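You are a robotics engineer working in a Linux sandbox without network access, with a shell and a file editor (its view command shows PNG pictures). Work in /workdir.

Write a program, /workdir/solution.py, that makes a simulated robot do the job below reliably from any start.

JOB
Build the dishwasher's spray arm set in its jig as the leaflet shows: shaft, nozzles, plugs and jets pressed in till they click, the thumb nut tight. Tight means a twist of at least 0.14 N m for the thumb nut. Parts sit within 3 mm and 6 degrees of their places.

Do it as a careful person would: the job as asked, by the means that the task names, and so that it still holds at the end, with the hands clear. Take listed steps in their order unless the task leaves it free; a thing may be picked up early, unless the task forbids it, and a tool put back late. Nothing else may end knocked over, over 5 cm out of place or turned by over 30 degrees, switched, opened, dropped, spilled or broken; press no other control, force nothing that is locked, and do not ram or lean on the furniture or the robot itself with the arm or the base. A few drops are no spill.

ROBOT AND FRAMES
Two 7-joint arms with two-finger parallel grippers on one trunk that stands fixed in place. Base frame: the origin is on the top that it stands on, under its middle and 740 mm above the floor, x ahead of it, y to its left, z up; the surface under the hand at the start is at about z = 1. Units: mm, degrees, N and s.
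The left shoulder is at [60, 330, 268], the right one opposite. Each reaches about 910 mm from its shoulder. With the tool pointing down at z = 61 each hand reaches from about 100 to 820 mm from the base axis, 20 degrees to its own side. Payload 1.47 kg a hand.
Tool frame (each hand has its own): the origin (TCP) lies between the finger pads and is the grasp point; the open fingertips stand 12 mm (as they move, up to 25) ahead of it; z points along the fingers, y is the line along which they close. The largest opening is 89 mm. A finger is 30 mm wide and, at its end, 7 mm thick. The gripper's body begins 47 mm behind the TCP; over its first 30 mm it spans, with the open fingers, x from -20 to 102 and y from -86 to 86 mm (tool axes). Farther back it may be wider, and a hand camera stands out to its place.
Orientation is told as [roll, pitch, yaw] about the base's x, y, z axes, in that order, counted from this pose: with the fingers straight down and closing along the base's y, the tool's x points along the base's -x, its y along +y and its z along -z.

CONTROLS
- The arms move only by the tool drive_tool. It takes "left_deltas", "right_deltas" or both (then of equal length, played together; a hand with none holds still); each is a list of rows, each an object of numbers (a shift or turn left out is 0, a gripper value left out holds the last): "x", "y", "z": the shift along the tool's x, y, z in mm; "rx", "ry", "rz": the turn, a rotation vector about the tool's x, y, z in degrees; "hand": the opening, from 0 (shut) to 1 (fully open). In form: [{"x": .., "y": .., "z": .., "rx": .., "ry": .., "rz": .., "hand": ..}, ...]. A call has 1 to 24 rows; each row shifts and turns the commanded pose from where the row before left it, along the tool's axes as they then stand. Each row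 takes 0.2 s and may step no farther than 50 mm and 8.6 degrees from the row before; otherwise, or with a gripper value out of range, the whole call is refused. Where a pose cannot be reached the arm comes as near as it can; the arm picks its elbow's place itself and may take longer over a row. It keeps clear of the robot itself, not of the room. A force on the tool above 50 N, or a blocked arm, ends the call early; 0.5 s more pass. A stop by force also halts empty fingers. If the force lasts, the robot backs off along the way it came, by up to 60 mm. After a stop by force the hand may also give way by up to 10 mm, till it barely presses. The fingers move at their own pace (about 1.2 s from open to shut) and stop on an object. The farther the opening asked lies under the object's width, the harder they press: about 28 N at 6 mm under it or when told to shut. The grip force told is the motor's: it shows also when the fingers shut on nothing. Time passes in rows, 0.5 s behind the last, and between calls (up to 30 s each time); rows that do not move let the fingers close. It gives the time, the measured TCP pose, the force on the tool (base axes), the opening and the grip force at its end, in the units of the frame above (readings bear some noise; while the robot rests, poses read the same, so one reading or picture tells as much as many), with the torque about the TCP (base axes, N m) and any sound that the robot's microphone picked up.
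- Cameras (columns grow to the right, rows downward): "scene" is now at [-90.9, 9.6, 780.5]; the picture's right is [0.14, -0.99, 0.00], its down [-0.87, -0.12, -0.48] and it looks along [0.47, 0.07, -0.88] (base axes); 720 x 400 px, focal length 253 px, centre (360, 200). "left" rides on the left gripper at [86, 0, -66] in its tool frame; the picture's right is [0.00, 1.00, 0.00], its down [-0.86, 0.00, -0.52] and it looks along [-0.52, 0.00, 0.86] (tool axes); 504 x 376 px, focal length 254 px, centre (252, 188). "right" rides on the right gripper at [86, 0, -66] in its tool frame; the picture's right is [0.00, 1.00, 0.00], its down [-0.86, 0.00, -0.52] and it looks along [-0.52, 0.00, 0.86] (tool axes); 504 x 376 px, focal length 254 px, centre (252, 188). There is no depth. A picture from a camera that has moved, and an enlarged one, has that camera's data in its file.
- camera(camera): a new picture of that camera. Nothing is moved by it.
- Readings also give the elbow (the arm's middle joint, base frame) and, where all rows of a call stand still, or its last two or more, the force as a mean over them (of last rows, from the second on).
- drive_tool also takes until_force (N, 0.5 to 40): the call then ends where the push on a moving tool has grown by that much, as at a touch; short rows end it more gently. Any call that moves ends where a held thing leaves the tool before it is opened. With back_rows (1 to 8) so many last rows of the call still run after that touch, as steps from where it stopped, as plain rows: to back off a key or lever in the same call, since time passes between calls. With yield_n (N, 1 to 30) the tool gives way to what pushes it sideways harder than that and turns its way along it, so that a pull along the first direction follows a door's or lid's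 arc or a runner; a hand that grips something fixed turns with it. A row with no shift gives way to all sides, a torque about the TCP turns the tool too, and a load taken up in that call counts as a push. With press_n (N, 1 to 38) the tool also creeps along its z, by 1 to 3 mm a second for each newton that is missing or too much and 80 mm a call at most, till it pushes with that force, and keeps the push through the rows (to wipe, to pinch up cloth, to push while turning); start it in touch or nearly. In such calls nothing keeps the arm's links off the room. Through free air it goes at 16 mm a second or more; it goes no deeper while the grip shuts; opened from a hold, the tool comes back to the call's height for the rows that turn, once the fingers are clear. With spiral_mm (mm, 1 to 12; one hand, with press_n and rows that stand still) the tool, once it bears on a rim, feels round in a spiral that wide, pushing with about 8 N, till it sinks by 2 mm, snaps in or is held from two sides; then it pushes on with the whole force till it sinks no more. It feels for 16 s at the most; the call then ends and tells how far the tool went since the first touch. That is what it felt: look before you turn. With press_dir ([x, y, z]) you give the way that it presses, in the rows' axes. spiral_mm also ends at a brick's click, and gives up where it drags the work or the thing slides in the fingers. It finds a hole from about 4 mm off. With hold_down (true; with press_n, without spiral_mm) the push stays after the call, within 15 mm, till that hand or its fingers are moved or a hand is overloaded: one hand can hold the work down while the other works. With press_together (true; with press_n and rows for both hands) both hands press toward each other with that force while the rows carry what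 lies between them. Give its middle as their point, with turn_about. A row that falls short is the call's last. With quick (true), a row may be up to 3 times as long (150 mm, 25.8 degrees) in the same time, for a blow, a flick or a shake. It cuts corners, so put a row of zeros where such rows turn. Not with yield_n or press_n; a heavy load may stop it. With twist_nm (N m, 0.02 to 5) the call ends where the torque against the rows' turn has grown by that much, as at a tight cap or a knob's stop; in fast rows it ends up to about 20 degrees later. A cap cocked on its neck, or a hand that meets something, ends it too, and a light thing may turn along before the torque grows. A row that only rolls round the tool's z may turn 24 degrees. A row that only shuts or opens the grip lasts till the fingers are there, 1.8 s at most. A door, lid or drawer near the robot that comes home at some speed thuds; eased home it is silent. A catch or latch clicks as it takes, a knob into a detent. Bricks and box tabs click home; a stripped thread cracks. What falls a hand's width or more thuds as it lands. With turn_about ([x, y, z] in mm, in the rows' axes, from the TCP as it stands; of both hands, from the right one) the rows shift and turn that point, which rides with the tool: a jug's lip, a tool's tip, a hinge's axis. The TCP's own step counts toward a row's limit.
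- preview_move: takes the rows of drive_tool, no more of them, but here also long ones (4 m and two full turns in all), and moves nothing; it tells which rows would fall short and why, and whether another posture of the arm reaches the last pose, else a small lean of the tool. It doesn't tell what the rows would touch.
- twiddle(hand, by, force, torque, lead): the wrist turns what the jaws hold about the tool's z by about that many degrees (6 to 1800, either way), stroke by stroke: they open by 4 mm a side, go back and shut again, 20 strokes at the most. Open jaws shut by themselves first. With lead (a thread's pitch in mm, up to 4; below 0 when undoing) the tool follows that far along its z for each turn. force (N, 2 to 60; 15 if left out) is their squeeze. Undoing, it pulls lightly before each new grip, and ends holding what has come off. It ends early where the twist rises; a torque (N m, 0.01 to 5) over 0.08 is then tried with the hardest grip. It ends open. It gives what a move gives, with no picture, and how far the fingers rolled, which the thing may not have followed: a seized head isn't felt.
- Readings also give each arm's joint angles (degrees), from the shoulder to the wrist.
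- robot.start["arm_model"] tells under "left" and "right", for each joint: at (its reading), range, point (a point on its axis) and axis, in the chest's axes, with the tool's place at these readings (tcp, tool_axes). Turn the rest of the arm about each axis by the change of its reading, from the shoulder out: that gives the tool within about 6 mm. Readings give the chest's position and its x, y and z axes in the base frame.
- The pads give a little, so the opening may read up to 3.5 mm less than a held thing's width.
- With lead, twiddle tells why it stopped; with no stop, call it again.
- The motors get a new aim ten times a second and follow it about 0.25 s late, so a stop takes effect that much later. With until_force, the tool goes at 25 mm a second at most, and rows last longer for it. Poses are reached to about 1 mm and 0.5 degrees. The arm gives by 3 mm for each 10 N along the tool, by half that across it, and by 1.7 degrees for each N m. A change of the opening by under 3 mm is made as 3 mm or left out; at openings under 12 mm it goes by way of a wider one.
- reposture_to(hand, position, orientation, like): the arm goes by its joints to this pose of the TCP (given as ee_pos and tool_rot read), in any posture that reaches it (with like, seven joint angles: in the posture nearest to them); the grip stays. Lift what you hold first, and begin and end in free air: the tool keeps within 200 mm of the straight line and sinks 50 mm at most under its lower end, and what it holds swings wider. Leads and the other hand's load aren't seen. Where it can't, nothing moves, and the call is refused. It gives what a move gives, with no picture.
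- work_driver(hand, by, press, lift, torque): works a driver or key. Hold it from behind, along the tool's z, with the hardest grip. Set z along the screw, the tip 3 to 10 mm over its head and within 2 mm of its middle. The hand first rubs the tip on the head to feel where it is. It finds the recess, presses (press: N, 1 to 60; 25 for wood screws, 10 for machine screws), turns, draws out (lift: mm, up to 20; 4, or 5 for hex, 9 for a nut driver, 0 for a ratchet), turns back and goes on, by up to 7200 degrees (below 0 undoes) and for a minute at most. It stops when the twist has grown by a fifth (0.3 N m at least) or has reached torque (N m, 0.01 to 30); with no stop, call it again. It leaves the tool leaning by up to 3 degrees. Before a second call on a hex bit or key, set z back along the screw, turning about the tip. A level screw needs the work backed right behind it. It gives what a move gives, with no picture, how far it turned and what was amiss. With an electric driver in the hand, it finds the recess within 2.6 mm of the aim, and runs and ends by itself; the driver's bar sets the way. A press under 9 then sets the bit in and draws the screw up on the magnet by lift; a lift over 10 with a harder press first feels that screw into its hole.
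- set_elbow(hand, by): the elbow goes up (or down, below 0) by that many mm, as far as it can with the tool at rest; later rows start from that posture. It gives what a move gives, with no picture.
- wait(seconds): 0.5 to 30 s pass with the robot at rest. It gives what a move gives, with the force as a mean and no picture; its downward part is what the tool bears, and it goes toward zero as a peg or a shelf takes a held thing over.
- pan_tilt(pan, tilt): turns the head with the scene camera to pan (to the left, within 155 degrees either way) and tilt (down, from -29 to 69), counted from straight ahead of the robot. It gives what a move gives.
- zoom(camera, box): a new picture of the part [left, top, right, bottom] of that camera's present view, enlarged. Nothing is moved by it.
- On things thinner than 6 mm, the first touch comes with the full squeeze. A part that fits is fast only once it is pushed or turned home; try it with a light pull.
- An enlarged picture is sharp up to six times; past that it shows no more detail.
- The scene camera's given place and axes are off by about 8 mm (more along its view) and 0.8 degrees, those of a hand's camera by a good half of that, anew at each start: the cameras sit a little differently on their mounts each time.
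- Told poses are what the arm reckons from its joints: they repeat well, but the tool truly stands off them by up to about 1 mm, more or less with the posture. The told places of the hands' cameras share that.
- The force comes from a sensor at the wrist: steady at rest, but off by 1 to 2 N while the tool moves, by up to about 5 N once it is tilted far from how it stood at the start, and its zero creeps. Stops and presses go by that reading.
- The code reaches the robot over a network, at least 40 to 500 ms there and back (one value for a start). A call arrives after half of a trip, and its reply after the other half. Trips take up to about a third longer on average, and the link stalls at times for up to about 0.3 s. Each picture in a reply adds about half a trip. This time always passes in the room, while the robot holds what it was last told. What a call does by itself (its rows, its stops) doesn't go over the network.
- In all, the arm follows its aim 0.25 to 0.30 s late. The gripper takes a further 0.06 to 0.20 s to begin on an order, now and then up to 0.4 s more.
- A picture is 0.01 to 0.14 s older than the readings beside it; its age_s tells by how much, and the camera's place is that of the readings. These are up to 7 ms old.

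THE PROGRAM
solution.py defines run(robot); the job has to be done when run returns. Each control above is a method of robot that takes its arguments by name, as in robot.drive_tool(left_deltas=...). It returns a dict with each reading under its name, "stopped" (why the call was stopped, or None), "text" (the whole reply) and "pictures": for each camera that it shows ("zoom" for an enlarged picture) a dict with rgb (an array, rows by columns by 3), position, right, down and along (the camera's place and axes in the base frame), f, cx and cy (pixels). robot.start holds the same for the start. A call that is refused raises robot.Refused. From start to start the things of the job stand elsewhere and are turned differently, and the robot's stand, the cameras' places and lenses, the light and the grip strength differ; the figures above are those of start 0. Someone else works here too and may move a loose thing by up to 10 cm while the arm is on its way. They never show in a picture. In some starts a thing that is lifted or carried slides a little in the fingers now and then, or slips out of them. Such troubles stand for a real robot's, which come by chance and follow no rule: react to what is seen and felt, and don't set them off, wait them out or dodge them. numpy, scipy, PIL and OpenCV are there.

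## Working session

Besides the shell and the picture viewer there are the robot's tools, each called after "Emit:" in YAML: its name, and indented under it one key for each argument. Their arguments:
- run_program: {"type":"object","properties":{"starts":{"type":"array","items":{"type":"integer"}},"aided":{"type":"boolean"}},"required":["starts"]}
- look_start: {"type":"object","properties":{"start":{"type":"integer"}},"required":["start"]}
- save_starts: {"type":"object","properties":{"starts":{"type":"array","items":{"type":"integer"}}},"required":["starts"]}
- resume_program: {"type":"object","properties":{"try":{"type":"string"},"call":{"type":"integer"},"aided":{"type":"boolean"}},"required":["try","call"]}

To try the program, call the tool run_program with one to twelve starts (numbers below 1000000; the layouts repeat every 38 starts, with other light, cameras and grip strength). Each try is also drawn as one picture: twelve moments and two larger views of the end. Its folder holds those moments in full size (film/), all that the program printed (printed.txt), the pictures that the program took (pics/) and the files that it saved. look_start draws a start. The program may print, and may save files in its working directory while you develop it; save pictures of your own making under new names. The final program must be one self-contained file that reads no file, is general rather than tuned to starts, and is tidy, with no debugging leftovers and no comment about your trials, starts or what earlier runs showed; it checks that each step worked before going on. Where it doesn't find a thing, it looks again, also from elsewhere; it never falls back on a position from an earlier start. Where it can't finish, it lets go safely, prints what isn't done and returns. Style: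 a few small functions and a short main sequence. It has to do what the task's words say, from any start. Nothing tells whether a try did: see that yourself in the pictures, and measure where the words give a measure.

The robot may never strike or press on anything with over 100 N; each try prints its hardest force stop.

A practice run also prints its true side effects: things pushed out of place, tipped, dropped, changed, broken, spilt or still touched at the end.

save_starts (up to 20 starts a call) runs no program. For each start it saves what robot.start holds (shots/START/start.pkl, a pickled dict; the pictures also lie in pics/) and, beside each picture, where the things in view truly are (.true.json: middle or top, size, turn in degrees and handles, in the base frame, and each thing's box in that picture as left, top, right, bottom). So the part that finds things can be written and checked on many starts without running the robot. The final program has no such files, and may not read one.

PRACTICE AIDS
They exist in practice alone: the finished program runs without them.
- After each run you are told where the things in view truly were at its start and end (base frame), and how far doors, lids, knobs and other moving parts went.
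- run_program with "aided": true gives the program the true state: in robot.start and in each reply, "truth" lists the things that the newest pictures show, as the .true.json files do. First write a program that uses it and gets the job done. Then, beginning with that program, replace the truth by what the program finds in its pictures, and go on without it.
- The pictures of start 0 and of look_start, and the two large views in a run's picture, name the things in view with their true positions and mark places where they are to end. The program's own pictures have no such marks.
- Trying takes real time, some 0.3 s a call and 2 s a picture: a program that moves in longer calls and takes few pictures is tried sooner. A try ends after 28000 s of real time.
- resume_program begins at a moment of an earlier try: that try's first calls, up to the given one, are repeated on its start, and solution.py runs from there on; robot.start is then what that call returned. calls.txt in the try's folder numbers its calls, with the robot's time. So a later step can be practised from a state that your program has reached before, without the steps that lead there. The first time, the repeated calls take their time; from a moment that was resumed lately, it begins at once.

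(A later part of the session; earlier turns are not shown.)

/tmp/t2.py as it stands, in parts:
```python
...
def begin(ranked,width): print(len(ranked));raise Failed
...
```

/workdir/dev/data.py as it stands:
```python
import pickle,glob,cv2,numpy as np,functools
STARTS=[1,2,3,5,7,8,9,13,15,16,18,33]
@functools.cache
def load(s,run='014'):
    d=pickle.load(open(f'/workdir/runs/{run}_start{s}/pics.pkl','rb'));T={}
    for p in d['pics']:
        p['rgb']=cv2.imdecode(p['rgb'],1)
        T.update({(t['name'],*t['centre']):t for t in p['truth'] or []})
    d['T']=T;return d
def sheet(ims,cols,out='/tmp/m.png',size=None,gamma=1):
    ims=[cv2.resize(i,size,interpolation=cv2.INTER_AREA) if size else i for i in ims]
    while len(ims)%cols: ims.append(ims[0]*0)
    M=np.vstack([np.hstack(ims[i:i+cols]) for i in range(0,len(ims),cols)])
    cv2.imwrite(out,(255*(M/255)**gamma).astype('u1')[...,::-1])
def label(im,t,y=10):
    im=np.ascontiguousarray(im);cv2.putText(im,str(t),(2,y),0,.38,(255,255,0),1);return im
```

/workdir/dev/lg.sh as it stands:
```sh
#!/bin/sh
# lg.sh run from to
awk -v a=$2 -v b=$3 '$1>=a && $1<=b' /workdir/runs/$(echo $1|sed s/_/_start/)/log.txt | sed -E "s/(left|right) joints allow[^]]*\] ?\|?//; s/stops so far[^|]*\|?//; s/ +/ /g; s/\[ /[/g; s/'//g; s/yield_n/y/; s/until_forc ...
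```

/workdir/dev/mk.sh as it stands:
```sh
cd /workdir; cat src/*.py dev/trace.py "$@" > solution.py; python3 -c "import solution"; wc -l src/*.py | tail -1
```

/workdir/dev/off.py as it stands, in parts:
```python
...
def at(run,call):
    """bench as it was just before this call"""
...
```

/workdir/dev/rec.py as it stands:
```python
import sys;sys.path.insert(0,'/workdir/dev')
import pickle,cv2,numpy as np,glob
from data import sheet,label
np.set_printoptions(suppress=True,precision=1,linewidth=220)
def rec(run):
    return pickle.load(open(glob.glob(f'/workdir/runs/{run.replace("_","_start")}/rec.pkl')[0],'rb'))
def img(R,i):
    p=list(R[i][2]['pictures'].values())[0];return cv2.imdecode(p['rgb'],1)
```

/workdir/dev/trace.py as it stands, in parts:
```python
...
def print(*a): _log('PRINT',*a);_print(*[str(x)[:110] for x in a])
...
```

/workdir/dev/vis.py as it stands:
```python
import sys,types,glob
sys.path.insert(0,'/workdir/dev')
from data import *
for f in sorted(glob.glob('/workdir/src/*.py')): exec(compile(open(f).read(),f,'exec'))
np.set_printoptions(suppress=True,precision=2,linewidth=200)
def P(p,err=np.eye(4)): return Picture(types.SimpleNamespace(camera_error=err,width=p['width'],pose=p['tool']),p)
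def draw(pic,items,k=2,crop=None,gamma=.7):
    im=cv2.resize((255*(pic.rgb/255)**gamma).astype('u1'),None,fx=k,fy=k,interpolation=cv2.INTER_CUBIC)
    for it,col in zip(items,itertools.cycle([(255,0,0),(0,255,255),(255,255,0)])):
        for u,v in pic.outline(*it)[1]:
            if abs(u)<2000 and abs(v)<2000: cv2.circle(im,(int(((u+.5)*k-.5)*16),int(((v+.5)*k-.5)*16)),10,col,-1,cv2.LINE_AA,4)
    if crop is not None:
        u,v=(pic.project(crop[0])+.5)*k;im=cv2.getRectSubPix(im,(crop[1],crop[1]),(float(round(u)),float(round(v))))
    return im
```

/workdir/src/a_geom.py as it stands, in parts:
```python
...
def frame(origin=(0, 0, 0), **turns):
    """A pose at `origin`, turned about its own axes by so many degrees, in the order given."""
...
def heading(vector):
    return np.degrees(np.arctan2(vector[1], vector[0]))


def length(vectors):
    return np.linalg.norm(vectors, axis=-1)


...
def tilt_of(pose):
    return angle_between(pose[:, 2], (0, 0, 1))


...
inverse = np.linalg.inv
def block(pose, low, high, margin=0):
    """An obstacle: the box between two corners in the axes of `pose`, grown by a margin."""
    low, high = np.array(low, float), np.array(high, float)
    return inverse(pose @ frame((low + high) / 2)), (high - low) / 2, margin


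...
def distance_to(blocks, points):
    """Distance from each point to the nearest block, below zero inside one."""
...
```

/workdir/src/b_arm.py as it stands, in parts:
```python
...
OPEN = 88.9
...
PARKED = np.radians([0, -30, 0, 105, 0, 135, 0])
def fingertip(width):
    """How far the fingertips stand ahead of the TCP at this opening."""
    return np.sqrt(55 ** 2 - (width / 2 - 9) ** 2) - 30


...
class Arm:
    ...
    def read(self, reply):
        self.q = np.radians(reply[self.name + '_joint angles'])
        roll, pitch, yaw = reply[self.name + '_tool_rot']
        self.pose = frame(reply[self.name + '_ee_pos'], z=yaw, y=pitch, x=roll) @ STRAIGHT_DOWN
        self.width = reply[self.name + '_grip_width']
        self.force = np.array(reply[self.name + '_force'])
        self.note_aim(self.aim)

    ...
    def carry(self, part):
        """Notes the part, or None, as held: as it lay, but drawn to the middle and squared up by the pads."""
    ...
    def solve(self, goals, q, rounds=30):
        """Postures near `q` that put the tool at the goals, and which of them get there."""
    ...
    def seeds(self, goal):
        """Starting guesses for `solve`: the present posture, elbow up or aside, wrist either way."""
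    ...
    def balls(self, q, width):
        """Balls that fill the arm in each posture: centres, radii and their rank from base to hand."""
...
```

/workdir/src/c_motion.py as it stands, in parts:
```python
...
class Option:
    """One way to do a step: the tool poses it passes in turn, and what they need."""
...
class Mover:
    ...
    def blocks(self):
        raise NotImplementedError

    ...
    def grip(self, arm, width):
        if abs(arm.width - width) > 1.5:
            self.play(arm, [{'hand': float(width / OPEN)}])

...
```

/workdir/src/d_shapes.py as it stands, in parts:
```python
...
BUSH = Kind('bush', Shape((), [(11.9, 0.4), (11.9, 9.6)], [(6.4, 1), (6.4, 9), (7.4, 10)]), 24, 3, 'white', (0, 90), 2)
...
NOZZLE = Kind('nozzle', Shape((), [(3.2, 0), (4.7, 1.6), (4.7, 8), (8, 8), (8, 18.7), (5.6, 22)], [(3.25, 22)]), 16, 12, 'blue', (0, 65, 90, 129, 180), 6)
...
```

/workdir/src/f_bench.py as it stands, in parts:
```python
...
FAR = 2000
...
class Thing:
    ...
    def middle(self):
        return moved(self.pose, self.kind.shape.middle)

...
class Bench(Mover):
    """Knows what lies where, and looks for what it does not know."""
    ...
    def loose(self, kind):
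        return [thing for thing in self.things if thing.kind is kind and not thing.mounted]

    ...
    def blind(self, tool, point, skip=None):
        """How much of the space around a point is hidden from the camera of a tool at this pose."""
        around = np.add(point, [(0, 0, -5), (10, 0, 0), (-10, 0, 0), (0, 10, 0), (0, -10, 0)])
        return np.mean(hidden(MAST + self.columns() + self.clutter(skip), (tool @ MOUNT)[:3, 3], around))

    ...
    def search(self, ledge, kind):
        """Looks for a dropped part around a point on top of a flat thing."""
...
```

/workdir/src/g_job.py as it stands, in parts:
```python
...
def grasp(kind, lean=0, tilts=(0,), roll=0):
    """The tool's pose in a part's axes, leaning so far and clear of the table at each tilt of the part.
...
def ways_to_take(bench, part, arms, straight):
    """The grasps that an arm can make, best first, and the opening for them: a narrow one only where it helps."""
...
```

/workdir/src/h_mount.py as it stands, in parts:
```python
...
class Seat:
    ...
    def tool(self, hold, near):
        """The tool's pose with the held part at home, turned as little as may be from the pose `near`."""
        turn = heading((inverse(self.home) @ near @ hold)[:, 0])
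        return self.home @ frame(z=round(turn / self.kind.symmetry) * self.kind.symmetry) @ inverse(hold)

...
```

View /tmp/m.png

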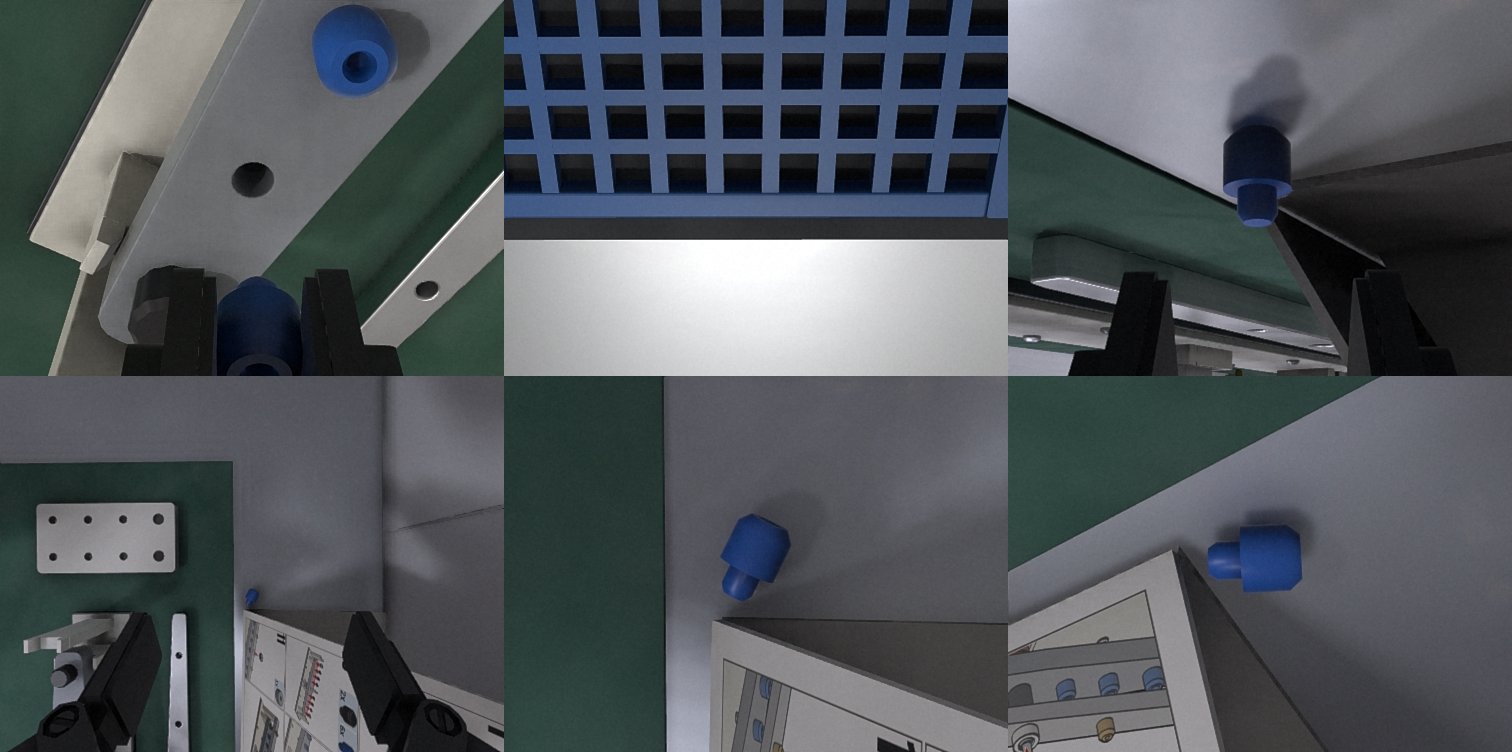

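```bash
cd /workdir && for s in 9 13 22 34; do echo == $s; grep -B5 -A4 "fingers missed" runs/029_start$s/log.txt | sed 's/  */ /g' | cut -c1-180; done; echo == 24; grep -v "drive\|hold\|locate\|home\|HOLE\|SHOVE" runs/029_start24/log.txt | sed 's/  */ /g' | cut -c1-150 | awk '/MOUNT jet/{f=1} f' | head -70
```

```text
== 9
 293 631.4 drive r [220. 114.5 257.4] [ 0. -8.8 -60.1] F [-0.1 -0.4 -0.2] w 34.5 0 
 297 637.3 refresh right True plug[324 284 13]t0 [-0.4 1.9 0. ]
 299 643.1 drive r {'until_force': 8} [324.3 284.3 39.5] [ 0.4 -0.3 -90.2] F [ 0. -0.1 0. ] w 34.5 0 
 300 644.8 drive r [323.9 284.2 40. ] [ 0.1 -0.3 -90.2] F [-0.2 -0.1 -0.1] w 0.0 20 
 301 646.5 drive r [323.9 284.2 39.9] [ 0.1 -0.3 -90.2] F [-0.3 -0.3 0.1] w 27.9 0 
 302 647.7 PRINT Setback: the fingers missed the plug
 305 656.0 drive l [212.4 329.3 459.8] [ 0.2 -29.8 179.6] F [-1.1 0.6 -0.1] w 34.8 0 
 308 660.3 refresh left True plug[467 349 11]t0 [0.2 1.7 0. ]
 310 665.3 drive l {'until_force': 8} [466.7 349.2 38.2] [ 0.2 -0.2 -134.9] F [-0.3 0.4 -0.6] w 34.8 0 
 311 667.0 drive l [466.7 349.1 38.1] [ 0.2 -0.2 -134.9] F [-0.3 0.1 -0.5] w 20.8 24 
== 13
 291 498.8 drive l [318.4 75.8 100.3] [ -0.8 1.6 120. ] F [ 0.1 0.1 -0.1] w 23.7 0 
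 292 500.0 MOUNT nozzle (0.0, -85.0, 12.0)
 297 513.6 refresh right True nozzle[151 333 11]t0 [ 2.8 -0.1 0. ]
 299 517.9 drive r {'until_force': 8} [168.9 332.5 45.5] [ 0.1 -33. 179.9] F [-0.1 0.2 0.1] w 28.5 0 right hand out of reach, approached as far as the arm can: row 8 (row 8: the ar
 300 518.9 drive r [168.8 332.6 45.5] [ 0. -33. 179.9] F [-0.1 0.2 0.3] w 23.7 0 
 301 520.0 PRINT Setback: the fingers missed the nozzle
 304 526.9 drive l [212.1 330.1 460.2] [ -0.1 -30.1 -179.8] F [-0.2 0.2 -0.6] w 29.6 0 
 307 530.6 refresh left True nozzle[475 470 11]t0 [-0.8 -0.5 0. ]
 309 534.4 drive l {'until_force': 8} [474.9 470.4 36.7] [ 0. -0.1 119.8] F [0.1 0.1 0. ] w 29.6 0 
 310 535.7 drive l [474.8 470.4 37.2] [ 0. -0.1 119.8] F [0.3 0.2 0.5] w 16.0 28 
== 22
 145 315.2 drive r [370.1 -70.5 178. ] [ -0.2 1.2 -119.6] F [ 0.2 0.2 -0.2] w 42.4 0 
 149 321.1 refresh right True seal ring[ 179 -472 4]t1 [0.8 1.1 0. ]
 151 325.2 drive r {'until_force': 8} [ 179. -473.3 27.5] [-0.1 -1. 75. ] F [0. 0.2 0.1] w 42.4 0 
 152 326.8 drive r [ 178.9 -473.3 27.6] [-0.1 -1. 75. ] F [ 0. 0.1 -0.2] w 0.0 22 
 153 328.3 drive r [ 178.9 -473.3 27.6] [-0.1 -1. 75. ] F [ 0. 0.2 -0.2] w 34.9 0 
 154 329.4 PRINT Setback: the fingers missed the seal ring
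 155 331.8 drive r [ 178.6 -474.1 82.2] [-0.1 -1. 75. ] F [ 0.2 0.3 -0.4] w 88.8 0 
 174 336.5 scan right [ 150. -482. 238.] pics 17 seal ring[ 159 -419 4]t0
 175 365.6 drive r [ 150.4 -482.3 238.3] [ 0.2 31.2 -119.9] F [ 0.5 0. -0.5] w 42.4 0 
 179 371.7 refresh right True seal ring[ 158 -421 4]t1 [-1.6 -2.3 0. ]
== 34
 150 326.1 drive r [ 212.8 -330. 459.5] [ 0.1 -30.1 179.9] F [0.5 0.1 0.3] w 37.5 0 
 153 330.0 refresh right True bush[ 492 -399 7]t0 [ 0.7 -0.1 0. ]
 155 333.5 drive r {'until_force': 8} [ 492.4 -399.7 30. ] [ 0.1 0. 135. ] F [0.4 0. 0.2] w 37.5 0 
 156 334.9 drive r [ 492.4 -399.7 30. ] [ 0.1 0. 135. ] F [0.3 0.1 0.2] w 0.0 21 
 157 336.2 drive r [ 492.4 -399.7 29.9] [ 0.1 0. 135. ] F [ 0.3 -0.1 0.2] w 30.7 0 
 158 337.2 PRINT Setback: the fingers missed the bush
 159 338.9 drive r [ 492.5 -399.6 84.8] [ 0.1 0. 135. ] F [0.2 0. 0.1] w 38.1 0 
 162 341.9 refresh right True bush[ 258 -417 7]t0 [0.6 0.3 0. ]
 164 345.4 drive r {'until_force': 8} [ 258.4 -417.4 29.6] [ 0. -0.2 134.7] F [-0.3 0. 0.3] w 38.1 0 
 165 346.7 drive r [ 258.2 -417.2 29.3] [ 0. -0.2 134.7] F [0.3 0. 0.3] w 23.2 26 
== 24
 492 908.5 MOUNT jet (0.0, -75.0, 8.0)
 498 919.4 refresh left True jet[ 218 -230 12]t0 [-0.4 -1.8 0. ]
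 521 957.1 MOUNT jet (0.0, -165.0, 8.0)
 526 966.4 refresh right True jet[ 570 -252 10]t0 [0.5 0.2 0. ]
 550 1003.4 MOUNT jet (0.0, 75.0, 8.0)
 554 1009.4 refresh right True jet[ 555 -334 10]t0 [0.3 0.1 0. ]
 578 1046.4 MOUNT jet (0.0, 165.0, 8.0)
 581 1053.2 refresh right True jet[ 427 -400 7]t65 [ 0.8 -0.4 0. ]
 581 1053.2 DISLODGE jet[ 427 -400 7]t65
 588 1077.1 PRINT Setback: no grasp fits the jet as it lay
 607 1080.9 scan right [ 430. -370. 239.] pics 17
 618 1119.0 scan left [169. -44. 239.] pics 8
 621 1133.7 scan left [230. 471. 226.] pics 2
 640 1140.8 scan left [ 450. -131. 238.] pics 17 jet[ 424 -399 7]t65
 643 1176.9 refresh right True jet[ 428 -399 7]t65 [ 3.8 0. -0. ]
 643 1176.9 DISLODGE jet[ 428 -399 7]t65
 650 1199.4 PRINT Setback: no grasp fits the jet as it lay
 669 1203.8 scan right [ 416. -424. 239.] pics 17
 689 1240.1 scan left [ 270. -305. 239.] pics 17 jet[ 427 -401 7]t65 sleeve[ 241 -572 13]t91
 693 1276.2 refresh right False jet[ 427 -401 7]t65 [0. 0. 0.]
 693 1276.2 PRINT Setback: the jet is not where it was seen
 711 1281.1 scan right [ 470. -438. 239.] pics 17
 713 1312.8 scan right [269. 162. 239.] pics 1
 718 1320.6 scan left [569. 507. 240.] pics 3
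 720 1328.4 scan left [437. 116. 238.] pics 1
 728 1333.3 scan left [ 130. -124. 238.] pics 7 jet[ 424 -402 7]t65
 733 1354.4 refresh right True jet[ 428 -400 7]t65 [4.1 2. 0. ]
 737 1361.3 PRINT Setback: the fingers missed the jet
 756 1365.7 scan right [ 436. -385. 238.] pics 17
 765 1395.7 scan right [ 395. -243. 239.] pics 8 plug[ 457 -478 12]t90
 773 1415.2 scan left [190. 496. 238.] pics 6
 777 1426.2 scan left [610. 281. 238.] pics 3
 796 1437.6 scan right [ 150. -444. 238.] pics 17 jet[ 428 -400 7]t65
 798 1467.2 refresh right True jet[ 428 -400 7]t65 [0.3 0. 0. ]
 798 1467.2 DISLODGE jet[ 428 -400 7]t65
 805 1490.2 PRINT Setback: no grasp fits the jet as it lay
 824 1494.3 scan right [ 438. -384. 241.] pics 17 nozzle[ 389 -537 10]t90
 828 1528.4 scan left [184. 96. 239.] pics 2
 845 1537.1 scan right [ 555. -344. 226.] pics 15 nozzle[ 384 -560 13]t129 jet[ 437 -406 7]t90
 849 1568.9 refresh right True jet[ 438 -405 7]t90 [0.2 0.2 0. ]
 853 1576.5 PUTDOWN right jet 100
 863 1600.2 refresh right True jet[ 492 -204 9]t90 [1.6 0.5 0.2]
 868 1609.2 PRINT Setback: the fingers missed the jet
 877 1614.3 scan right [ 490. -264. 239.] pics 7
 894 1630.5 scan left [ 470. -185. 238.] pics 15
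 899 1657.1 scan left [452. 495. 239.] pics 4
 904 1666.7 scan left [230. 316. 238.] pics 4
 907 1681.1 scan right [ 129. -164. 239.] pics 1
 910 1688.6 SEARCH [369.3 -18.2 13.9] jet
 913 1694.2 SEARCH [370.1 81.8 13.9] jet
 915 1698.2 SEARCH [ 368.5 -118.2 13.9] jet
 917 1701.0 SEARCH [371. 181.8 13.9] jet
 920 1708.6 SEARCH [327.5 351.2 18. ] jet
 922 1711.3 SEARCH [427.5 350.6 18. ] jet
 925 1717.1 SEARCH [ 330.1 -361.8 18. ] jet
 927 1719.4 SEARCH [ 430.1 -361.7 18. ] jet
 930 1726.7 SEARCH [369.3 -18.2 71.9] jet
 933 1734.3 SEARCH [370.1 81.8 71.9] jet
 936 1740.4 SEARCH [ 368.5 -118.2 71.9] jet
 939 1746.7 SEARCH [371. 181.8 71.9] jet
 941 1750.0 SEARCH [369.3 -18.2 111.9] jet
 944 1756.3 SEARCH [370.1 81.8 111.9] jet
 947 1762.2 SEARCH [ 368.5 -118.2 111.9] jet
 950 1767.9 SEARCH [371. 181.8 111.9] jet
 954 1773.9 scan right [490. 124. 240.] pics 2 jet[ 510 -212 9]t90
 958 1783.0 refresh right True jet[ 509 -214 9]t89 [-0.2 -2.2 0. ]
 962 1791.5 PUTDOWN right jet 110
 973 1818.8 refresh left True jet[ 510 -286 9]t90 [-0.7 -2.3 0.1]
 977 1826.3 PUTDOWN left jet 64
 990 1855.1 refresh left True jet[492 235 12]t0 [2. 0.3 1.8]
```

```bash
cd /workdir && for s in 9 1; do echo == $s; grep "MOUNT\|PUTDOWN\|refresh" runs/029_start$s/log.txt | sed 's/  */ /g; s/ \[[^]]*\]$//; s/refresh //; s/True //' | cut -d' ' -f2,4- | tr '\n' ';' | cut -c1-4200; echo; done
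```

```text
== 9
168 MOUNT shaft (0.0, 0.0, 14.0);174 right shaft[ 514 -229 15]t0;178 PUTDOWN right shaft 12;187 right shaft[ 511 -446 15]t0;208 MOUNT seal ring (0.0, 0.0, 20.0);213 right seal ring[ 510 -345 4]t1;231 MOUNT bush (0.0, 0.0, 28.0);236 right bush[70 27 5]t0;240 PUTDOWN right bush 24;251 right bush[ 510 -327 5]t0;270 MOUNT wash arm (0.0, 0.0, 38.0);275 right wash arm[173 -15 22]t0;292 MOUNT plug (0.0, -167.0, 12.0);297 right plug[324 284 13]t0;308 left plug[467 349 11]t0;331 MOUNT plug (0.0, 167.0, 12.0);345 right plug[289 272 13]t0;367 MOUNT nozzle (0.0, -45.0, 12.0);371 right nozzle[348 241 13]t0;394 MOUNT nozzle (0.0, 45.0, 12.0);399 left nozzle[ 94 216 11]t0;403 PUTDOWN left nozzle 24;414 right nozzle[150 115 13]t0;436 MOUNT nozzle (0.0, -85.0, 12.0);440 right nozzle[133 248 13]t0;444 PUTDOWN right nozzle 24;455 right nozzle[ 510 -326 11]t0;478 MOUNT nozzle (0.0, 85.0, 12.0);483 left nozzle[158 412 13]t0;487 PUTDOWN left nozzle 24;496 left nozzle[510 373 11]t0;520 MOUNT nozzle (0.0, -125.0, 12.0);525 left nozzle[219 446 13]t0;548 MOUNT nozzle (0.0, 125.0, 12.0);554 left nozzle[107 445 11]t0;558 PUTDOWN left nozzle 24;567 left nozzle[490 455 11]t0;590 MOUNT sleeve (0.0, 0.0, 58.0);594 left sleeve[ 316 -259 14]t1;612 MOUNT rinse arm (0.0, 0.0, 82.0);616 right rinse arm[396 64 18]t0;633 MOUNT jet (0.0, -75.0, 8.0);638 left jet[116 -72 12]t0;661 MOUNT jet (0.0, -165.0, 8.0);666 left jet[ 340 -107 13]t180;672 right jet[ 342 -107 12]t0;675 right jet[ 342 -108 12]t0;705 MOUNT jet (0.0, 75.0, 8.0);709 right jet[ 414 -183 12]t0;732 MOUNT jet (0.0, 165.0, 8.0);877 right jet[ 519 -292 7]t90;881 PUTDOWN right jet 64;893 right jet[371 -26 12]t0;916 MOUNT bush (0.0, 0.0, 98.0);921 right bush[ 391 -310 7]t0;938 MOUNT thumb nut (0.0, 0.0, 108.0);943 right thumb nut[ 32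 -182 9]t0;

== 1
108 MOUNT shaft (0.0, 0.0, 14.0);113 left shaft[ 105 -103 15]t0;133 MOUNT seal ring (0.0, 0.0, 20.0);138 left seal ring[412 -47 6]t1;156 MOUNT bush (0.0, 0.0, 28.0);160 left bush[494 -73 7]t0;177 MOUNT wash arm (0.0, 0.0, 38.0);183 right wash arm[215 262 22]t0;203 MOUNT plug (0.0, -167.0, 12.0);208 left plug[512 486 13]t0;230 MOUNT plug (0.0, 167.0, 12.0);236 left plug[543 591 13]t0;257 MOUNT nozzle (0.0, -45.0, 12.0);261 left nozzle[426 477 13]t0;284 MOUNT nozzle (0.0, 45.0, 12.0);289 left nozzle[503 427 13]t0;314 MOUNT nozzle (0.0, -85.0, 12.0);319 left nozzle[249 532 13]t0;343 MOUNT nozzle (0.0, 85.0, 12.0);348 left nozzle[157 556 11]t0;371 MOUNT nozzle (0.0, -125.0, 12.0);376 left nozzle[206 674 8]t90;380 PUTDOWN left nozzle 90;392 left nozzle[510 -86 10]t90;396 PUTDOWN left nozzle 90;405 left nozzle[510 -85 10]t90;409 PUTDOWN left nozzle 90;418 left nozzle[510 -85 10]t90;422 PUTDOWN left nozzle 90;431 left nozzle[510 -86 10]t90;435 PUTDOWN left nozzle 90;444 left nozzle[510 -85 10]t90;448 PUTDOWN left nozzle 90;457 left nozzle[510 -86 10]t90;461 PUTDOWN left nozzle 90;470 left nozzle[510 -85 10]t90;474 PUTDOWN left nozzle 90;483 left nozzle[510 -85 10]t90;487 PUTDOWN left nozzle 90;496 left nozzle[510 -86 10]t90;500 PUTDOWN left nozzle 90;509 left nozzle[511 -86 10]t90;513 PUTDOWN left nozzle 90;522 left nozzle[511 -86 10]t90;526 PUTDOWN left nozzle 90;535 left nozzle[510 -86 10]t90;539 PUTDOWN left nozzle 90;548 left nozzle[510 -85 10]t90;552 PUTDOWN left nozzle 90;561 left nozzle[510 -85 10]t90;565 PUTDOWN left nozzle 90;574 left nozzle[510 -85 10]t90;578 PUTDOWN left nozzle 90;
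```

```bash
cd /workdir && cat > /tmp/t4.py <<'EOF'
exec(open('/workdir/dev/off.py').read())
b,R=at('029_15',643)
for i,(n,k,r) in enumerate(R):
    if isinstance(r,dict):
        t=[t for t in r.get('truth') or [] if 'bush' in t['name'] and t['centre'][0]<200]
        if t and i<640: print(i,t[0]['centre'],end=';')
print()
for a in b.arms: a.q=PARKED.copy();a.aim=a.pose=a.tool(a.q[None])[0];a.carry(None)
part=b.loose(BUSH)[0];print(part.middle,[(t.kind.name,t.middle.round()) for t in b.things if not t.mounted])
def parts(arm,q,width,blocks):
    other=b.other(arm)
    centres, radii, rank = arm.balls(q, width)
    g=(distance_to(blocks, centres) - radii - 9 * (rank < 5));g[:,rank==0]=99
    a,c = np.nonzero(rank[:, None] - rank >= 3)
    radii = radii + (11 + 0.3 * radii) * (radii < 24)
    own = length(centres[:, a] - centres[:, c]) - radii[a] - radii[c] - 8 * (rank[c] > 0)
    others, other_radii, other_rank = other.balls(PARKED[None], other.width)
    between = length(centres[:, :, None] - others[0]) - radii[:, None] - other_radii - 27 * (other_rank > 0)
    return np.c_[g.min(1),own.min(1),between.min((1,2))],np.c_[g.argmin(1),a[own.argmin(1)],between.min(2).argmin(1)]
for arm in b.arms:
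  for lean in (0,-12,12,-24,24,33,-38,-52,-64):
    best=[]
    for turn in range(0,360,15):
        pose=frame(part.pose[:3,3],z=turn)@grasp(BUSH,lean)
        q,good=arm.solve(pose,arm.seeds(pose))
        if good.any():
            G,I=parts(arm,q[good],31,b.blocks(part));j=G.min(1).argmax();best.append((G[j].min(),turn,G[j].round(1),I[j]))
    print(arm.name,lean,max(best,key=lambda x:x[0])[1:] if best else None)
EOF
python3 /tmp/t4.py; grep "out of reach" runs/029_start*/log.txt | cut -c1-50; python3 - <<'EOF'
import sys;sys.path.insert(0,'/workdir/dev')
from rec import rec
st,R=rec('029_13');print(R[298][2]['text'][-900:])
EOF
```

```text
23 [106.0, -261.0, 5.0];24 [106.0, -261.0, 5.0];25 [106.0, -261.0, 5.0];26 [106.0, -261.0, 5.0];27 [106.0, -261.0, 5.0];28 [106.0, -261.0, 5.0];29 [106.0, -261.0, 5.0];30 [106.0, -261.0, 5.0];31 [106.0, -261.0, 5.0];32 [106.0, -261.0, 5.0];33 [106.0, -261.0, 5.0];34 [106.0, -261.0, 5.0];35 [106.0, -261.0, 5.0];36 [106.0, -261.0, 5.0];37 [106.0, -261.0, 5.0];38 [106.0, -261.0, 5.0];39 [106.0, -261.0, 5.0];498 [106.0, -261.0, 5.0];499 [106.0, -261.0, 5.0];500 [106.0, -261.0, 5.0];501 [106.0, -261.0, 5.0];502 [106.0, -261.0, 5.0];503 [106.0, -261.0, 5.0];504 [106.0, -261.0, 5.0];505 [106.0, -261.0, 5.0];506 [106.0, -261.0, 5.0];507 [106.0, -261.0, 5.0];508 [106.0, -261.0, 5.0];509 [106.0, -261.0, 5.0];510 [106.0, -261.0, 5.0];511 [106.0, -261.0, 5.0];512 [106.0, -261.0, 5.0];513 [106.0, -261.0, 5.0];514 [106.0, -261.0, 5.0];515 [106.0, -261.0, 5.0];516 [106.0, -261.0, 5.0];517 [106.0, -261.0, 5.0];518 [106.0, -261.0, 5.0];519 [106.0, -261.0, 5.0];520 [106.0, -261.0, 5.0];521 [106.0, -261.0, 5.0];522 [106.0, -261.0, 5.0];523 [106.0, -261.0, 5.0];524 [106.0, -261.0, 5.0];525 [106.0, -261.0, 5.0];526 [106.0, -261.0, 5.0];527 [106.0, -261.0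, 5.0];528 [106.0, -261.0, 5.0];529 [106.0, -261.0, 5.0];530 [106.0, -261.0, 5.0];531 [106.0, -261.0, 5.0];532 [106.0, -261.0, 5.0];533 [106.0, -261.0, 5.0];534 [106.0, -261.0, 5.0];535 [106.0, -261.0, 5.0];536 [106.0, -261.0, 5.0];537 [106.0, -261.0, 5.0];538 [106.0, -261.0, 5.0];539 [106.0, -261.0, 5.0];540 [106.0, -261.0, 5.0];541 [106.0, -261.0, 5.0];542 [106.0, -261.0, 5.0];543 [106.0, -261.0, 5.0];544 [106.0, -261.0, 5.0];545 [106.0, -261.0, 5.0];546 [106.0, -261.0, 5.0];547 [106.0, -261.0, 5.0];548 [106.0, -261.0, 5.0];549 [106.0, -261.0, 5.0];550 [106.0, -261.0, 5.0];551 [106.0, -261.0, 5.0];552 [106.0, -261.0, 5.0];553 [106.0, -261.0, 5.0];554 [106.0, -261.0, 5.0];555 [106.0, -261.0, 5.0];556 [106.0, -261.0, 5.0];557 [106.0, -261.0, 5.0];558 [106.0, -261.0, 5.0];559 [106.0, -261.0, 5.0];560 [106.0, -261.0, 5.0];561 [106.0, -261.0, 5.0];562 [106.0, -261.0, 5.0];563 [106.0, -261.0, 5.0];564 [106.0, -261.0, 5.0];565 [106.0, -261.0, 5.0];566 [106.0, -261.0, 5.0];567 [106.0, -261.0, 5.0];568 [106.0, -261.0, 5.0];569 [106.0, -261.0, 5.0];570 [106.0, -261.0, 5.0];571 [106.0, -261.0, 5.0];572 [106.0, -261.0, 5.0];573 [106.0, -261.0, 5.0];574 [106.0, -261.0, 5.0];575 [106.0, -261.0, 5.0];576 [106.0, -261.0, 5.0];577 [106.0, -261.0, 5.0];578 [106.0, -261.0, 5.0];579 [106.0, -261.0, 5.0];580 [106.0, -261.0, 5.0];581 [106.0, -261.0, 5.0];582 [106.0, -261.0, 5.0];583 [106.0, -261.0, 5.0];584 [106.0, -261.0, 5.0];585 [106.0, -261.0, 5.0];586 [106.0, -261.0, 5.0];587 [106.0, -261.0, 5.0];588 [106.0, -261.0, 5.0];589 [106.0, -261.0, 5.0];590 [106.0, -261.0, 5.0];591 [106.0, -261.0, 5.0];592 [106.0, -261.0, 5.0];593 [106.0, -261.0, 5.0];594 [106.0, -261.0, 5.0];595 [106.0, -261.0, 5.0];596 [106.0, -261.0, 5.0];597 [106.0, -261.0, 5.0];598 [106.0, -261.0, 5.0];599 [106.0, -261.0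, 5.0];600 [106.0, -261.0, 5.0];601 [106.0, -261.0, 5.0];602 [106.0, -261.0, 5.0];603 [106.0, -261.0, 5.0];604 [106.0, -261.0, 5.0];605 [106.0, -261.0, 5.0];606 [106.0, -261.0, 5.0];607 [106.0, -261.0, 5.0];608 [106.0, -261.0, 5.0];609 [106.0, -261.0, 5.0];610 [106.0, -261.0, 5.0];611 [106.0, -261.0, 5.0];612 [106.0, -261.0, 5.0];613 [106.0, -261.0, 5.0];614 [106.0, -261.0, 5.0];615 [106.0, -261.0, 5.0];616 [106.0, -261.0, 5.0];617 [106.0, -261.0, 5.0];618 [106.0, -261.0, 5.0];619 [106.0, -261.0, 5.0];620 [106.0, -261.0, 5.0];621 [106.0, -261.0, 5.0];622 [106.0, -261.0, 5.0];623 [106.0, -261.0, 5.0];624 [106.0, -261.0, 5.0];625 [106.0, -261.0, 5.0];626 [106.0, -261.0, 5.0];627 [106.0, -261.0, 5.0];628 [106.0, -261.0, 5.0];629 [106.0, -261.0, 5.0];630 [106.0, -261.0, 5.0];631 [106.0, -261.0, 5.0];632 [106.0, -261.0, 5.0];633 [106.0, -261.0, 5.0];634 [106.0, -261.0, 5.0];635 [106.0, -261.0, 5.0];636 [106.0, -261.0, 5.0];637 [106.0, -261.0, 5.0];638 [106.0, -261.0, 5.0];639 [106.0, -261.0, 5.0];
[ 105.8 -260.1    5.2] [('leaflet', array([544.,  85.,   0.])), ('nozzle holder', array([391., 429.,  18.])), ('sleeve', array([137., 354.,  11.])), ('jet holder', array([ 378., -311.,   18.])), ('thumb nut', array([ 368., -186.,   11.])), ('bush', array([ 106., -260.,    5.]))]
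left 0 (330, array([-44.2,  80.7, -76.1]), array([15, 51, 21]))
left -12 (180, array([  9. ,  80.7, -46.5]), array([36, 51, 47]))
left 12 (30, array([  9. ,  80.6, -33.2]), array([39, 51, 22]))
left -24 (180, array([-27.5,  77. , -36.3]), array([13, 51, 47]))
left 24 (60, array([ 8.8, 77.3, -6.4]), array([39, 51, 22]))
left 33 (60, array([ 8.7, 68.5, -2.3]), array([39, 51, 43]))
left -38 (180, array([  8.6,  77.4, -26.8]), array([36, 51, 52]))
left -52 (240, array([ 8.6, 80.7, -1.9]), array([36, 51, 26]))
left -64 (240, array([ 8.6, 79.1, -1.6]), array([36, 51, 26]))
right 0 (195, array([ 10.8, -49.5, 301.7]), array([23, 53, 20]))
right -12 (285, array([  9. , -40.6, 244.4]), array([23, 34, 19]))
right 12 None
right -24 (180, array([  8.8, -36.3, 352.6]), array([23, 47,  7]))
right 24 (30, array([  8.8, -16.9, 269. ]), array([26, 32, 19]))
right 33 (60, array([  8.7,  -2.3, 265.3]), array([26, 43, 21]))
right -38 (180, array([-12.5, -26.8, 397.8]), array([14, 52, 35]))
right -52 (225, array([  2.6,  -4.4, 246.2]), array([19, 39, 13]))
right -64 (240, array([  8.6,  -1.6, 210.5]), array([36, 26, 18]))
runs/029_start13/log.txt: 299  517.9       drive r
17.9
left_ee_pos: [212.1, 330.1, 460.2]
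left_tool_rot: [-0.1, -30.1, -179.8]
left_force: [-0.1, 0.1, -0.6]
left_wrist_torque: [-0.05, 0.05, 0.03]
left_grip_width: 23.7
left_grip_force: 0.0
left_joint angles: [0.3, -29.9, -0.2, 104.9, -0.1, 135.2, 0.3]
left_elbow: [-41.0, 331.0, 547.9]
right_ee_pos: [168.9, 332.5, 45.5]
right_tool_rot: [0.1, -33.0, 179.9]
right_force: [-0.1, 0.2, 0.1]
right_wrist_torque: [-0.02, -0.02, 0.04]
right_grip_width: 28.5
right_grip_force: 0.1
right_joint angles: [69.7, 65.5, 1.7, 48.7, 29.9, 79.5, 61.5]
right_elbow: [159.2, -59.1, 342.0]
right hand out of reach, approached as far as the arm can: row 8 (row 8: the arm would meet the robot's body; short by 4.0 mm and 0.0 degrees)
right joints allow a turn about the tool's z of: [0.0, 0.0]
chest position: [-0.0, -0.1, 268.0]
chest axes: [[1.0, 0.0, 0.0], [0.0, 1.0, 0.0], [0.0, 0.0, 1.0]]
head pan, tilt: [0.2, 62.3]
```

```bash
cd /workdir && cat > /tmp/t5.py <<'EOF'
exec(open('/workdir/dev/off.py').read())
b,R=at('029_1',402)
for a in b.arms: a.aim=a.pose
print([(t.kind.name,t.middle.round(),round(tilt_of(t.pose)),round(heading(t.pose[:,2]))) for t in b.things if not t.mounted])
part=[t for t in b.loose(NOZZLE) if tilt_of(t.pose)>45][0];print(part.pose[:3,3])
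r,w=ways_to_take(b,part,b.arms,False)
for o in r[:3]+[o for o in r if 110<tilt_of(o.poses[0])<160][:6]: print(o.arm.name,round(o.cost,1),round(180-tilt_of(inverse(o.poses[2])@part.pose)),np.degrees(o.q).round(),b.blind(o.poses[0],part.middle,part))
print(sorted({round(180-tilt_of(inverse(o.poses[2])@part.pose)) for o in r}))
for o in [o for o in r if 180-tilt_of(inverse(o.poses[2])@part.pose)<66][:4]: print(o.arm.name,round(o.cost,1),round(180-tilt_of(inverse(o.poses[2])@part.pose)),np.degrees(o.q).round(),b.blind(o.poses[0],part.middle,part))
EOF
python3 /tmp/t5.py; sh dev/lg.sh 029_24 578 590;  sh dev/lg.sh 029_24 640 651; sh dev/lg.sh 029_24 733 738;sh dev/lg.sh 029_24 849 869
```

```text
[('leaflet', array([546., 227.,   0.]), 25, 0), ('nozzle holder', array([379., 551.,  18.]), 0, 0), ('jet holder', array([ 380., -161.,   18.]), 0, 0), ('thumb nut', array([283.,  30.,  11.]), 0, 108), ('jet', array([227., -54.,  12.]), 0, 67), ('jet', array([315., -93.,  12.]), 0, 158), ('nozzle', array([ 234., -266.,   10.]), 90, -1), ('nozzle', array([442., 676.,  11.]), 129, 90), ('bush', array([593., -81.,   5.]), 0, -137), ('sleeve', array([ 556., -229.,   12.]), 0, -90), ('jet', array([ 579., -168.,   10.]), 0, 100), ('rinse arm', array([455., 209.,  18.]), 0, 0), ('jet', array([ 495., -202.,   10.]), 0, -52), ('nozzle', array([510., -86.,  10.]), 90, 30)]
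[ 223.4 -265.9    9.9]
[]
 578 1046.4 MOUNT jet (0.0, 165.0, 8.0)
 579 1050.1 drive r [369.8 102. 200.7] [-0.1 1.7 -120.3] F [0.3 0.2 0.3] w 88.8 0 
 581 1053.2 refresh right True jet[427 -400 7]t65 [0.8 -0.4 0. ]
 581 1053.2 DISLODGE jet[427 -400 7]t65
 582 1064.6 drive r [461.4 -419.7 135.2] [0.3 -4.1 150.1] F [0.3 0.3 0.3] w 29.2 0 
 584 1071.4 drive r {uf: 6} [426.3 -399.3 28. ] [-0.1 0.1 90.2] F [0.2 0.4 0.1] w 29.2 0 
 585 1073.0 drive r [426.2 -399.3 27.9] [-0.1 0.1 90.2] F [0.2 0.6 0.3] w 13.6 28 
 586 1074.4 drive r {uf: 8} [427.5 -400.5 27.9] [0.1 -0.2 90.5] F [0.4 1.2 0.6] w 13.6 28 st 4: FORCE
 587 1075.7 drive r [427.5 -400.5 27.9] [0.1 -0.2 90. ] F [0.5 0.4 0.2] w 28.8 0 
 588 1077.1 PRINT Setback: no grasp fits the jet as it lay
 589 1079.3 drive r [426.9 -400.4 82.1] [0.1 -0.2 90. ] F [0. 0.4 0.2] w 88.8 0 
 640 1140.8 scan left [450. -131. 238.] pics 17 jet[424 -399 7]t65
 643 1176.9 refresh right True jet[428 -399 7]t65 [3.8 0. -0. ]
 643 1176.9 DISLODGE jet[428 -399 7]t65
 644 1187.8 drive r [424. -357.8 135.2] [0. -4.1 -90. ] F [0.4 0.8 0.3] w 28.8 0 
 646 1193.5 drive r {uf: 6} [428. -399.4 27.2] [0.1 -0.2 -89.2] F [0.4 0.2 0.1] w 28.8 0 
 647 1195.1 drive r [427.9 -399.3 27.2] [0.1 -0.2 -89.2] F [0.4 0.1 0.9] w 13.6 28 
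 648 1196.6 drive r {uf: 8} [428.3 -399.6 27.3] [-0.1 0. -89.1] F [0.6 1.3 0.4] w 13.6 28 st 4: FORCE
 649 1197.9 drive r [428.3 -399.6 27.2] [-0.1 0. -89.1] F [0.3 0.5 0.4] w 28.4 0 
 650 1199.4 PRINT Setback: no grasp fits the jet as it lay
 651 1202.1 drive r [428.1 -399.8 82.1] [-0.1 0. -89.1] F [0.8 0.8 0.3] w 88.8 0 
 733 1354.4 refresh right True jet[428 -400 7]t65 [4.1 2. 0. ]
 735 1359.0 drive r {uf: 8} [428.9 -394.6 43.9] [-0.4 4.9 91.2] F [-0.6 0.6 2.4] w 28.0 0 st 10: FORCE
 736 1360.1 drive r [429. -394.6 44.4] [-0.1 4.9 91.2] F [1.4 0. 2.8] w 21.2 1 
 737 1361.3 PRINT Setback: the fingers missed the jet
 738 1363.8 drive r [428.2 -390.1 88. ] [0.1 4.9 91.2] F [0.4 0.4 0.1] w 88.4 0 
 849 1568.9 refresh right True jet[438 -405 7]t90 [0.2 0.2 0. ]
 851 1573.2 drive r {uf: 8} [437.4 -403.5 29.2] [-0.1 9.8 -85.7] F [-0.6 0.1 2.9] w 27.6 0 
 852 1575.0 drive r [437.8 -403. 29.3] [0.1 9.6 -85.6] F [1.8 1.3 2.9] w 14.0 28 
 853 1576.5 PUTDOWN right jet 100
 856 1590.8 drive r {uf: 3} [490. -202. 31.1] [0.2 9.7 -85.7] F [0.4 0.9 0.7] w 14.0 28 st 19: FORCE
 857 1591.9 drive r [490. -202. 31.1] [0.2 9.6 -85.7] F [0.1 0.9 0.5] w 21.6 0 
 859 1595.4 drive r [490.7 -211.7 90.6] [-0.1 9.7 -85.8] F [0. 0.6 0.5] w 27.6 0 
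 863 1600.2 refresh right True jet[492 -204 9]t90 [1.6 0.5 0.2]
 865 1604.7 drive r {uf: 8} [490.7 -185.2 31. ] [0. -38.1 -85.2] F [-0.2 2.1 1.4] w 27.6 0 
 866 1606.5 drive r [490.3 -185.9 30.4] [0. -38.1 -85.2] F [0. 0.8 -0.1] w 0.0 23 st 1: the held thing left the tool
 867 1608.1 drive r [490. -185.6 31.2] [-0.1 -38.2 -85.1] F [-2.1 0.4 1.7] w 20.8 0 
 868 1609.2 PRINT Setback: the fingers missed the jet
 869 1611.9 drive r [487.1 -152.3 73.5] [0. -38.1 -85.2] F [-0.2 0.6 -0.7] w 88.8 0 
```

```bash
cd /workdir && sed -i 's/if tilt_of(t.pose)>45\]\[0\]/if tilt_of(t.pose)>45][-1]/; /^print(\[(t.kind/d' /tmp/t5.py && python3 /tmp/t5.py; cat > /tmp/exp.py <<'EOF'


def run(robot):
    import re
    b=Bench(robot);out=[]
    b.unknown=[block(np.eye(4),(150,-FAR,0),(FAR,FAR,140)),block(np.eye(4),(530,-FAR,0),(FAR,FAR,280))]
    base=b.arms[1].base
    def tool(direction,r,z,lean,w): return frame(base,z=direction)@frame((r,0,z),z=0 if lean>0 else 180)@frame(y=lean,x=180)@frame((0,0,-fingertip(w)))
    def row(a,c,w):
        d=inverse(a)@c;v=Rotation.from_matrix(d[:3,:3]).as_rotvec(degrees=True)
        return dict(zip(('x','y','z','rx','ry','rz','hand'),map(float,(*d[:3,3],*v,w/OPEN))))
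    for arm in b.arms[::-1]:
      for direction in (56,20):
        for lean in (24,36,-52,-64,-72):
            try: b.begin(b.rank([Option([tool(direction,150,165,lean,30)])],30,[arm]),30)
            except Failed as e: out.append(f'{arm.name} {direction} {lean} {e}');continue
            res=[]
            for w in (0,31,50,88):
                b.grip(arm,w)
                for z in (12,22):
                    a,c=tool(direction,120,z,lean,w),tool(direction,40,z,lean,w)
                    rows=[row(arm.aim,a,w)]+[row(tool(direction,120-4*i,z,lean,w),tool(direction,116-4*i,z,lean,w),w) for i in range(20)]
                    t=robot.preview_move(**{arm.name+'_deltas':rows})['text']
                    m=re.search(r'row (\d+):([^;]*);.*?short by ([\d.]+) mm',t)
                    if not out and not res: print(t[:500])
                    res.append(f'w{w}z{z}:'+(f'{120-4*(int(m[1])-1)+float(m[3]):.0f}{m[2][-4:] if "body" not in m[2] else ""}' if m else 'free'))
            out.append(f'{arm.name} {direction} {lean} '+' '.join(res))
    open('out.txt','w').write('\n'.join(out)+'\n')
EOF
sh dev/mk.sh /tmp/exp.py
```

```text
[500.7 -91.3   9.6]
left 9.0 90 [42. 37.  0. 90. -0. 54. 72.] 0.0
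left 9.0 90 [43. 37. -1. 90.  0. 54. 72.] 0.0
left 9.0 90 [42. 37.  1. 90. -1. 54. 73.] 0.0
left 10.4 110 [ 53.  34.  -4.  97. -24.  48.  96.] 0.0
left 10.4 110 [ 50.  34.   1.  97. -27.  49.  98.] 0.0
left 10.4 110 [ 58.  34. -10.  97. -20.  47.  94.] 0.0
left 10.7 110 [ 81.  40. -37.  98.   4.  45.  79.] 0.0
left 10.8 110 [ 33.  36.  21.  96. -41.  54. 106.] 0.0
left 10.8 110 [ 33.  36.  22.  96. -41.  55. 106.] 0.0
[70, 80, 90, 100, 110, 120, 130, 140]
 1555 total
```

Emit:
run_program:
  starts: [15]
  aided: true

```text
start 15: the program ran to its end; ended at 200 s after 191 calls; force stops 0; side effects: none; picture: runs/030_start15/film.png
truly, at the start (base frame, mm): seal ring middle [525.0, -183.0, 6.0], turned -170.0 degrees; bearing bush middle [267.0, -162.0, 7.0], turned 77.0 degrees; spacer sleeve middle [236.0, -85.0, 14.0], turned -167.0 degrees; wash arm middle [221.0, 141.0, 12.0], turned 71.0 degrees; rinse arm middle [466.0, 39.0, 10.0], turned -91.0 degrees; arm shaft middle [473.0, -244.0, 64.0], turned -25.0 degrees; flush plug middle [344.0, 334.0, 13.0], turned 177.0 degrees; flush plug middle [533.0, 526.0, 11.0], turned 85.0 degrees; wash nozzle middle [514.0, 250.0, 13.0], turned 5.0 degrees; wash nozzle middle [529.0, 436.0, 13.0], turned -83.0 degrees; wash nozzle middle [525.0, 284.0, 13.0], turned -13.0 degrees; wash nozzle middle [400.0, 491.0, 10.0], turned 180.0 degrees; wash nozzle middle [457.0, 337.0, 13.0], turned -33.0 degrees; rinse jet middle [422.0, -233.0, 13.0], turned -140.0 degrees; rinse jet middle [585.0, -185.0, 11.0], turned 13.0 degrees; rinse jet middle [591.0, -226.0, 11.0], turned -167.0 degrees
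truly, at the end (base frame, mm): seal ring middle [525.0, -183.0, 6.0], turned -170.0 degrees; bearing bush middle [106.0, -261.0, 5.0], turned 100.0 degrees; spacer sleeve middle [236.0, -85.0, 14.0], turned -167.0 degrees; wash arm middle [221.0, 141.0, 12.0], turned 71.0 degrees; rinse arm middle [466.0, 39.0, 10.0], turned -91.0 degrees; arm shaft middle [473.0, -244.0, 64.0], turned -25.0 degrees; flush plug middle [344.0, 334.0, 13.0], turned 177.0 degrees; flush plug middle [533.0, 526.0, 11.0], turned 85.0 degrees; wash nozzle middle [514.0, 250.0, 13.0], turned 5.0 degrees; wash nozzle middle [529.0, 436.0, 13.0], turned -83.0 degrees; wash nozzle middle [525.0, 284.0, 13.0], turned -13.0 degrees; wash nozzle middle [400.0, 491.0, 10.0], turned 180.0 degrees; wash nozzle middle [457.0, 337.0, 13.0], turned -33.0 degrees; rinse jet middle [585.0, -185.0, 11.0], turned 13.0 degrees; thumb nut middle [369.0, -186.0, 11.0], turned 110.0 degrees; jet holder middle [379.0, -312.0, 10.0], turned -90.0 degrees
right hand would fall short: row 11, 12, 13, 14, 15, 16, 17, 18, 19, 20, 21 (row 11: the arm would meet the ro
```

```bash
cd /workdir && cat runs/030_start15/out.txt; sh dev/mk.sh
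```

```text
right 56 24 w0z12:84 w0z22:88 w31z12:85 w31z22:89 w50z12:84 w50z22:88 w88z12:78 w88z22:82
right 56 36 w0z12:79 w0z22:87 w31z12:80 w31z22:87 w50z12:79 w50z22:86 w88z12:73 w88z22:80
right 56 -52 no arm reaches there
right 56 -64 no arm reaches there
right 56 -72 no arm reaches there
right 20 24 w0z12:91der) w0z22:95 w31z12:90 w31z22:95 w50z12:88 w50z22:92 w88z12:84 w88z22:84
right 20 36 w0z12:86 w0z22:94 w31z12:86 w31z22:93 w50z12:83 w50z22:91 w88z12:74 w88z22:82
right 20 -52 no arm reaches there
right 20 -64 no arm reaches there
right 20 -72 no arm reaches there
left 56 24 no arm reaches there
left 56 36 w0z12:78 w0z22:86 w31z12:80 w31z22:87 w50z12:78 w50z22:86 w88z12:72 w88z22:80
left 56 -52 w0z12:75 w0z22:87 w31z12:76 w31z22:87 w50z12:75 w50z22:86 w88z12:68 w88z22:80
left 56 -64 w0z12:70 w0z22:84 w31z12:71 w31z22:84 w50z12:70 w50z22:83 w88z12:64 w88z22:77
left 56 -72 w0z12:61 w0z22:81 w31z12:62 w31z22:82 w50z12:61 w50z22:81 w88z12:54 w88z22:74
left 20 24 w0z12:91 w0z22:95 w31z12:90 w31z22:94 w50z12:88 w50z22:92 w88z12:84 w88z22:84
left 20 36 w0z12:86 w0z22:93 w31z12:85 w31z22:92 w50z12:83 w50z22:90 w88z12:73 w88z22:81
left 20 -52 w0z12:82 w0z22:93 w31z12:81 w31z22:92 w50z12:79 w50z22:90 w88z12:70 w88z22:81
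left 20 -64 w0z12:77 w0z22:91 w31z12:76 w31z22:90 w50z12:74 w50z22:87 w88z12:65 w88z22:78
left 20 -72 w0z12:68 w0z22:88 w31z12:67 w31z22:87 w50z12:65 w50z22:85 w88z12:55 w88z22:75
 1555 total
```

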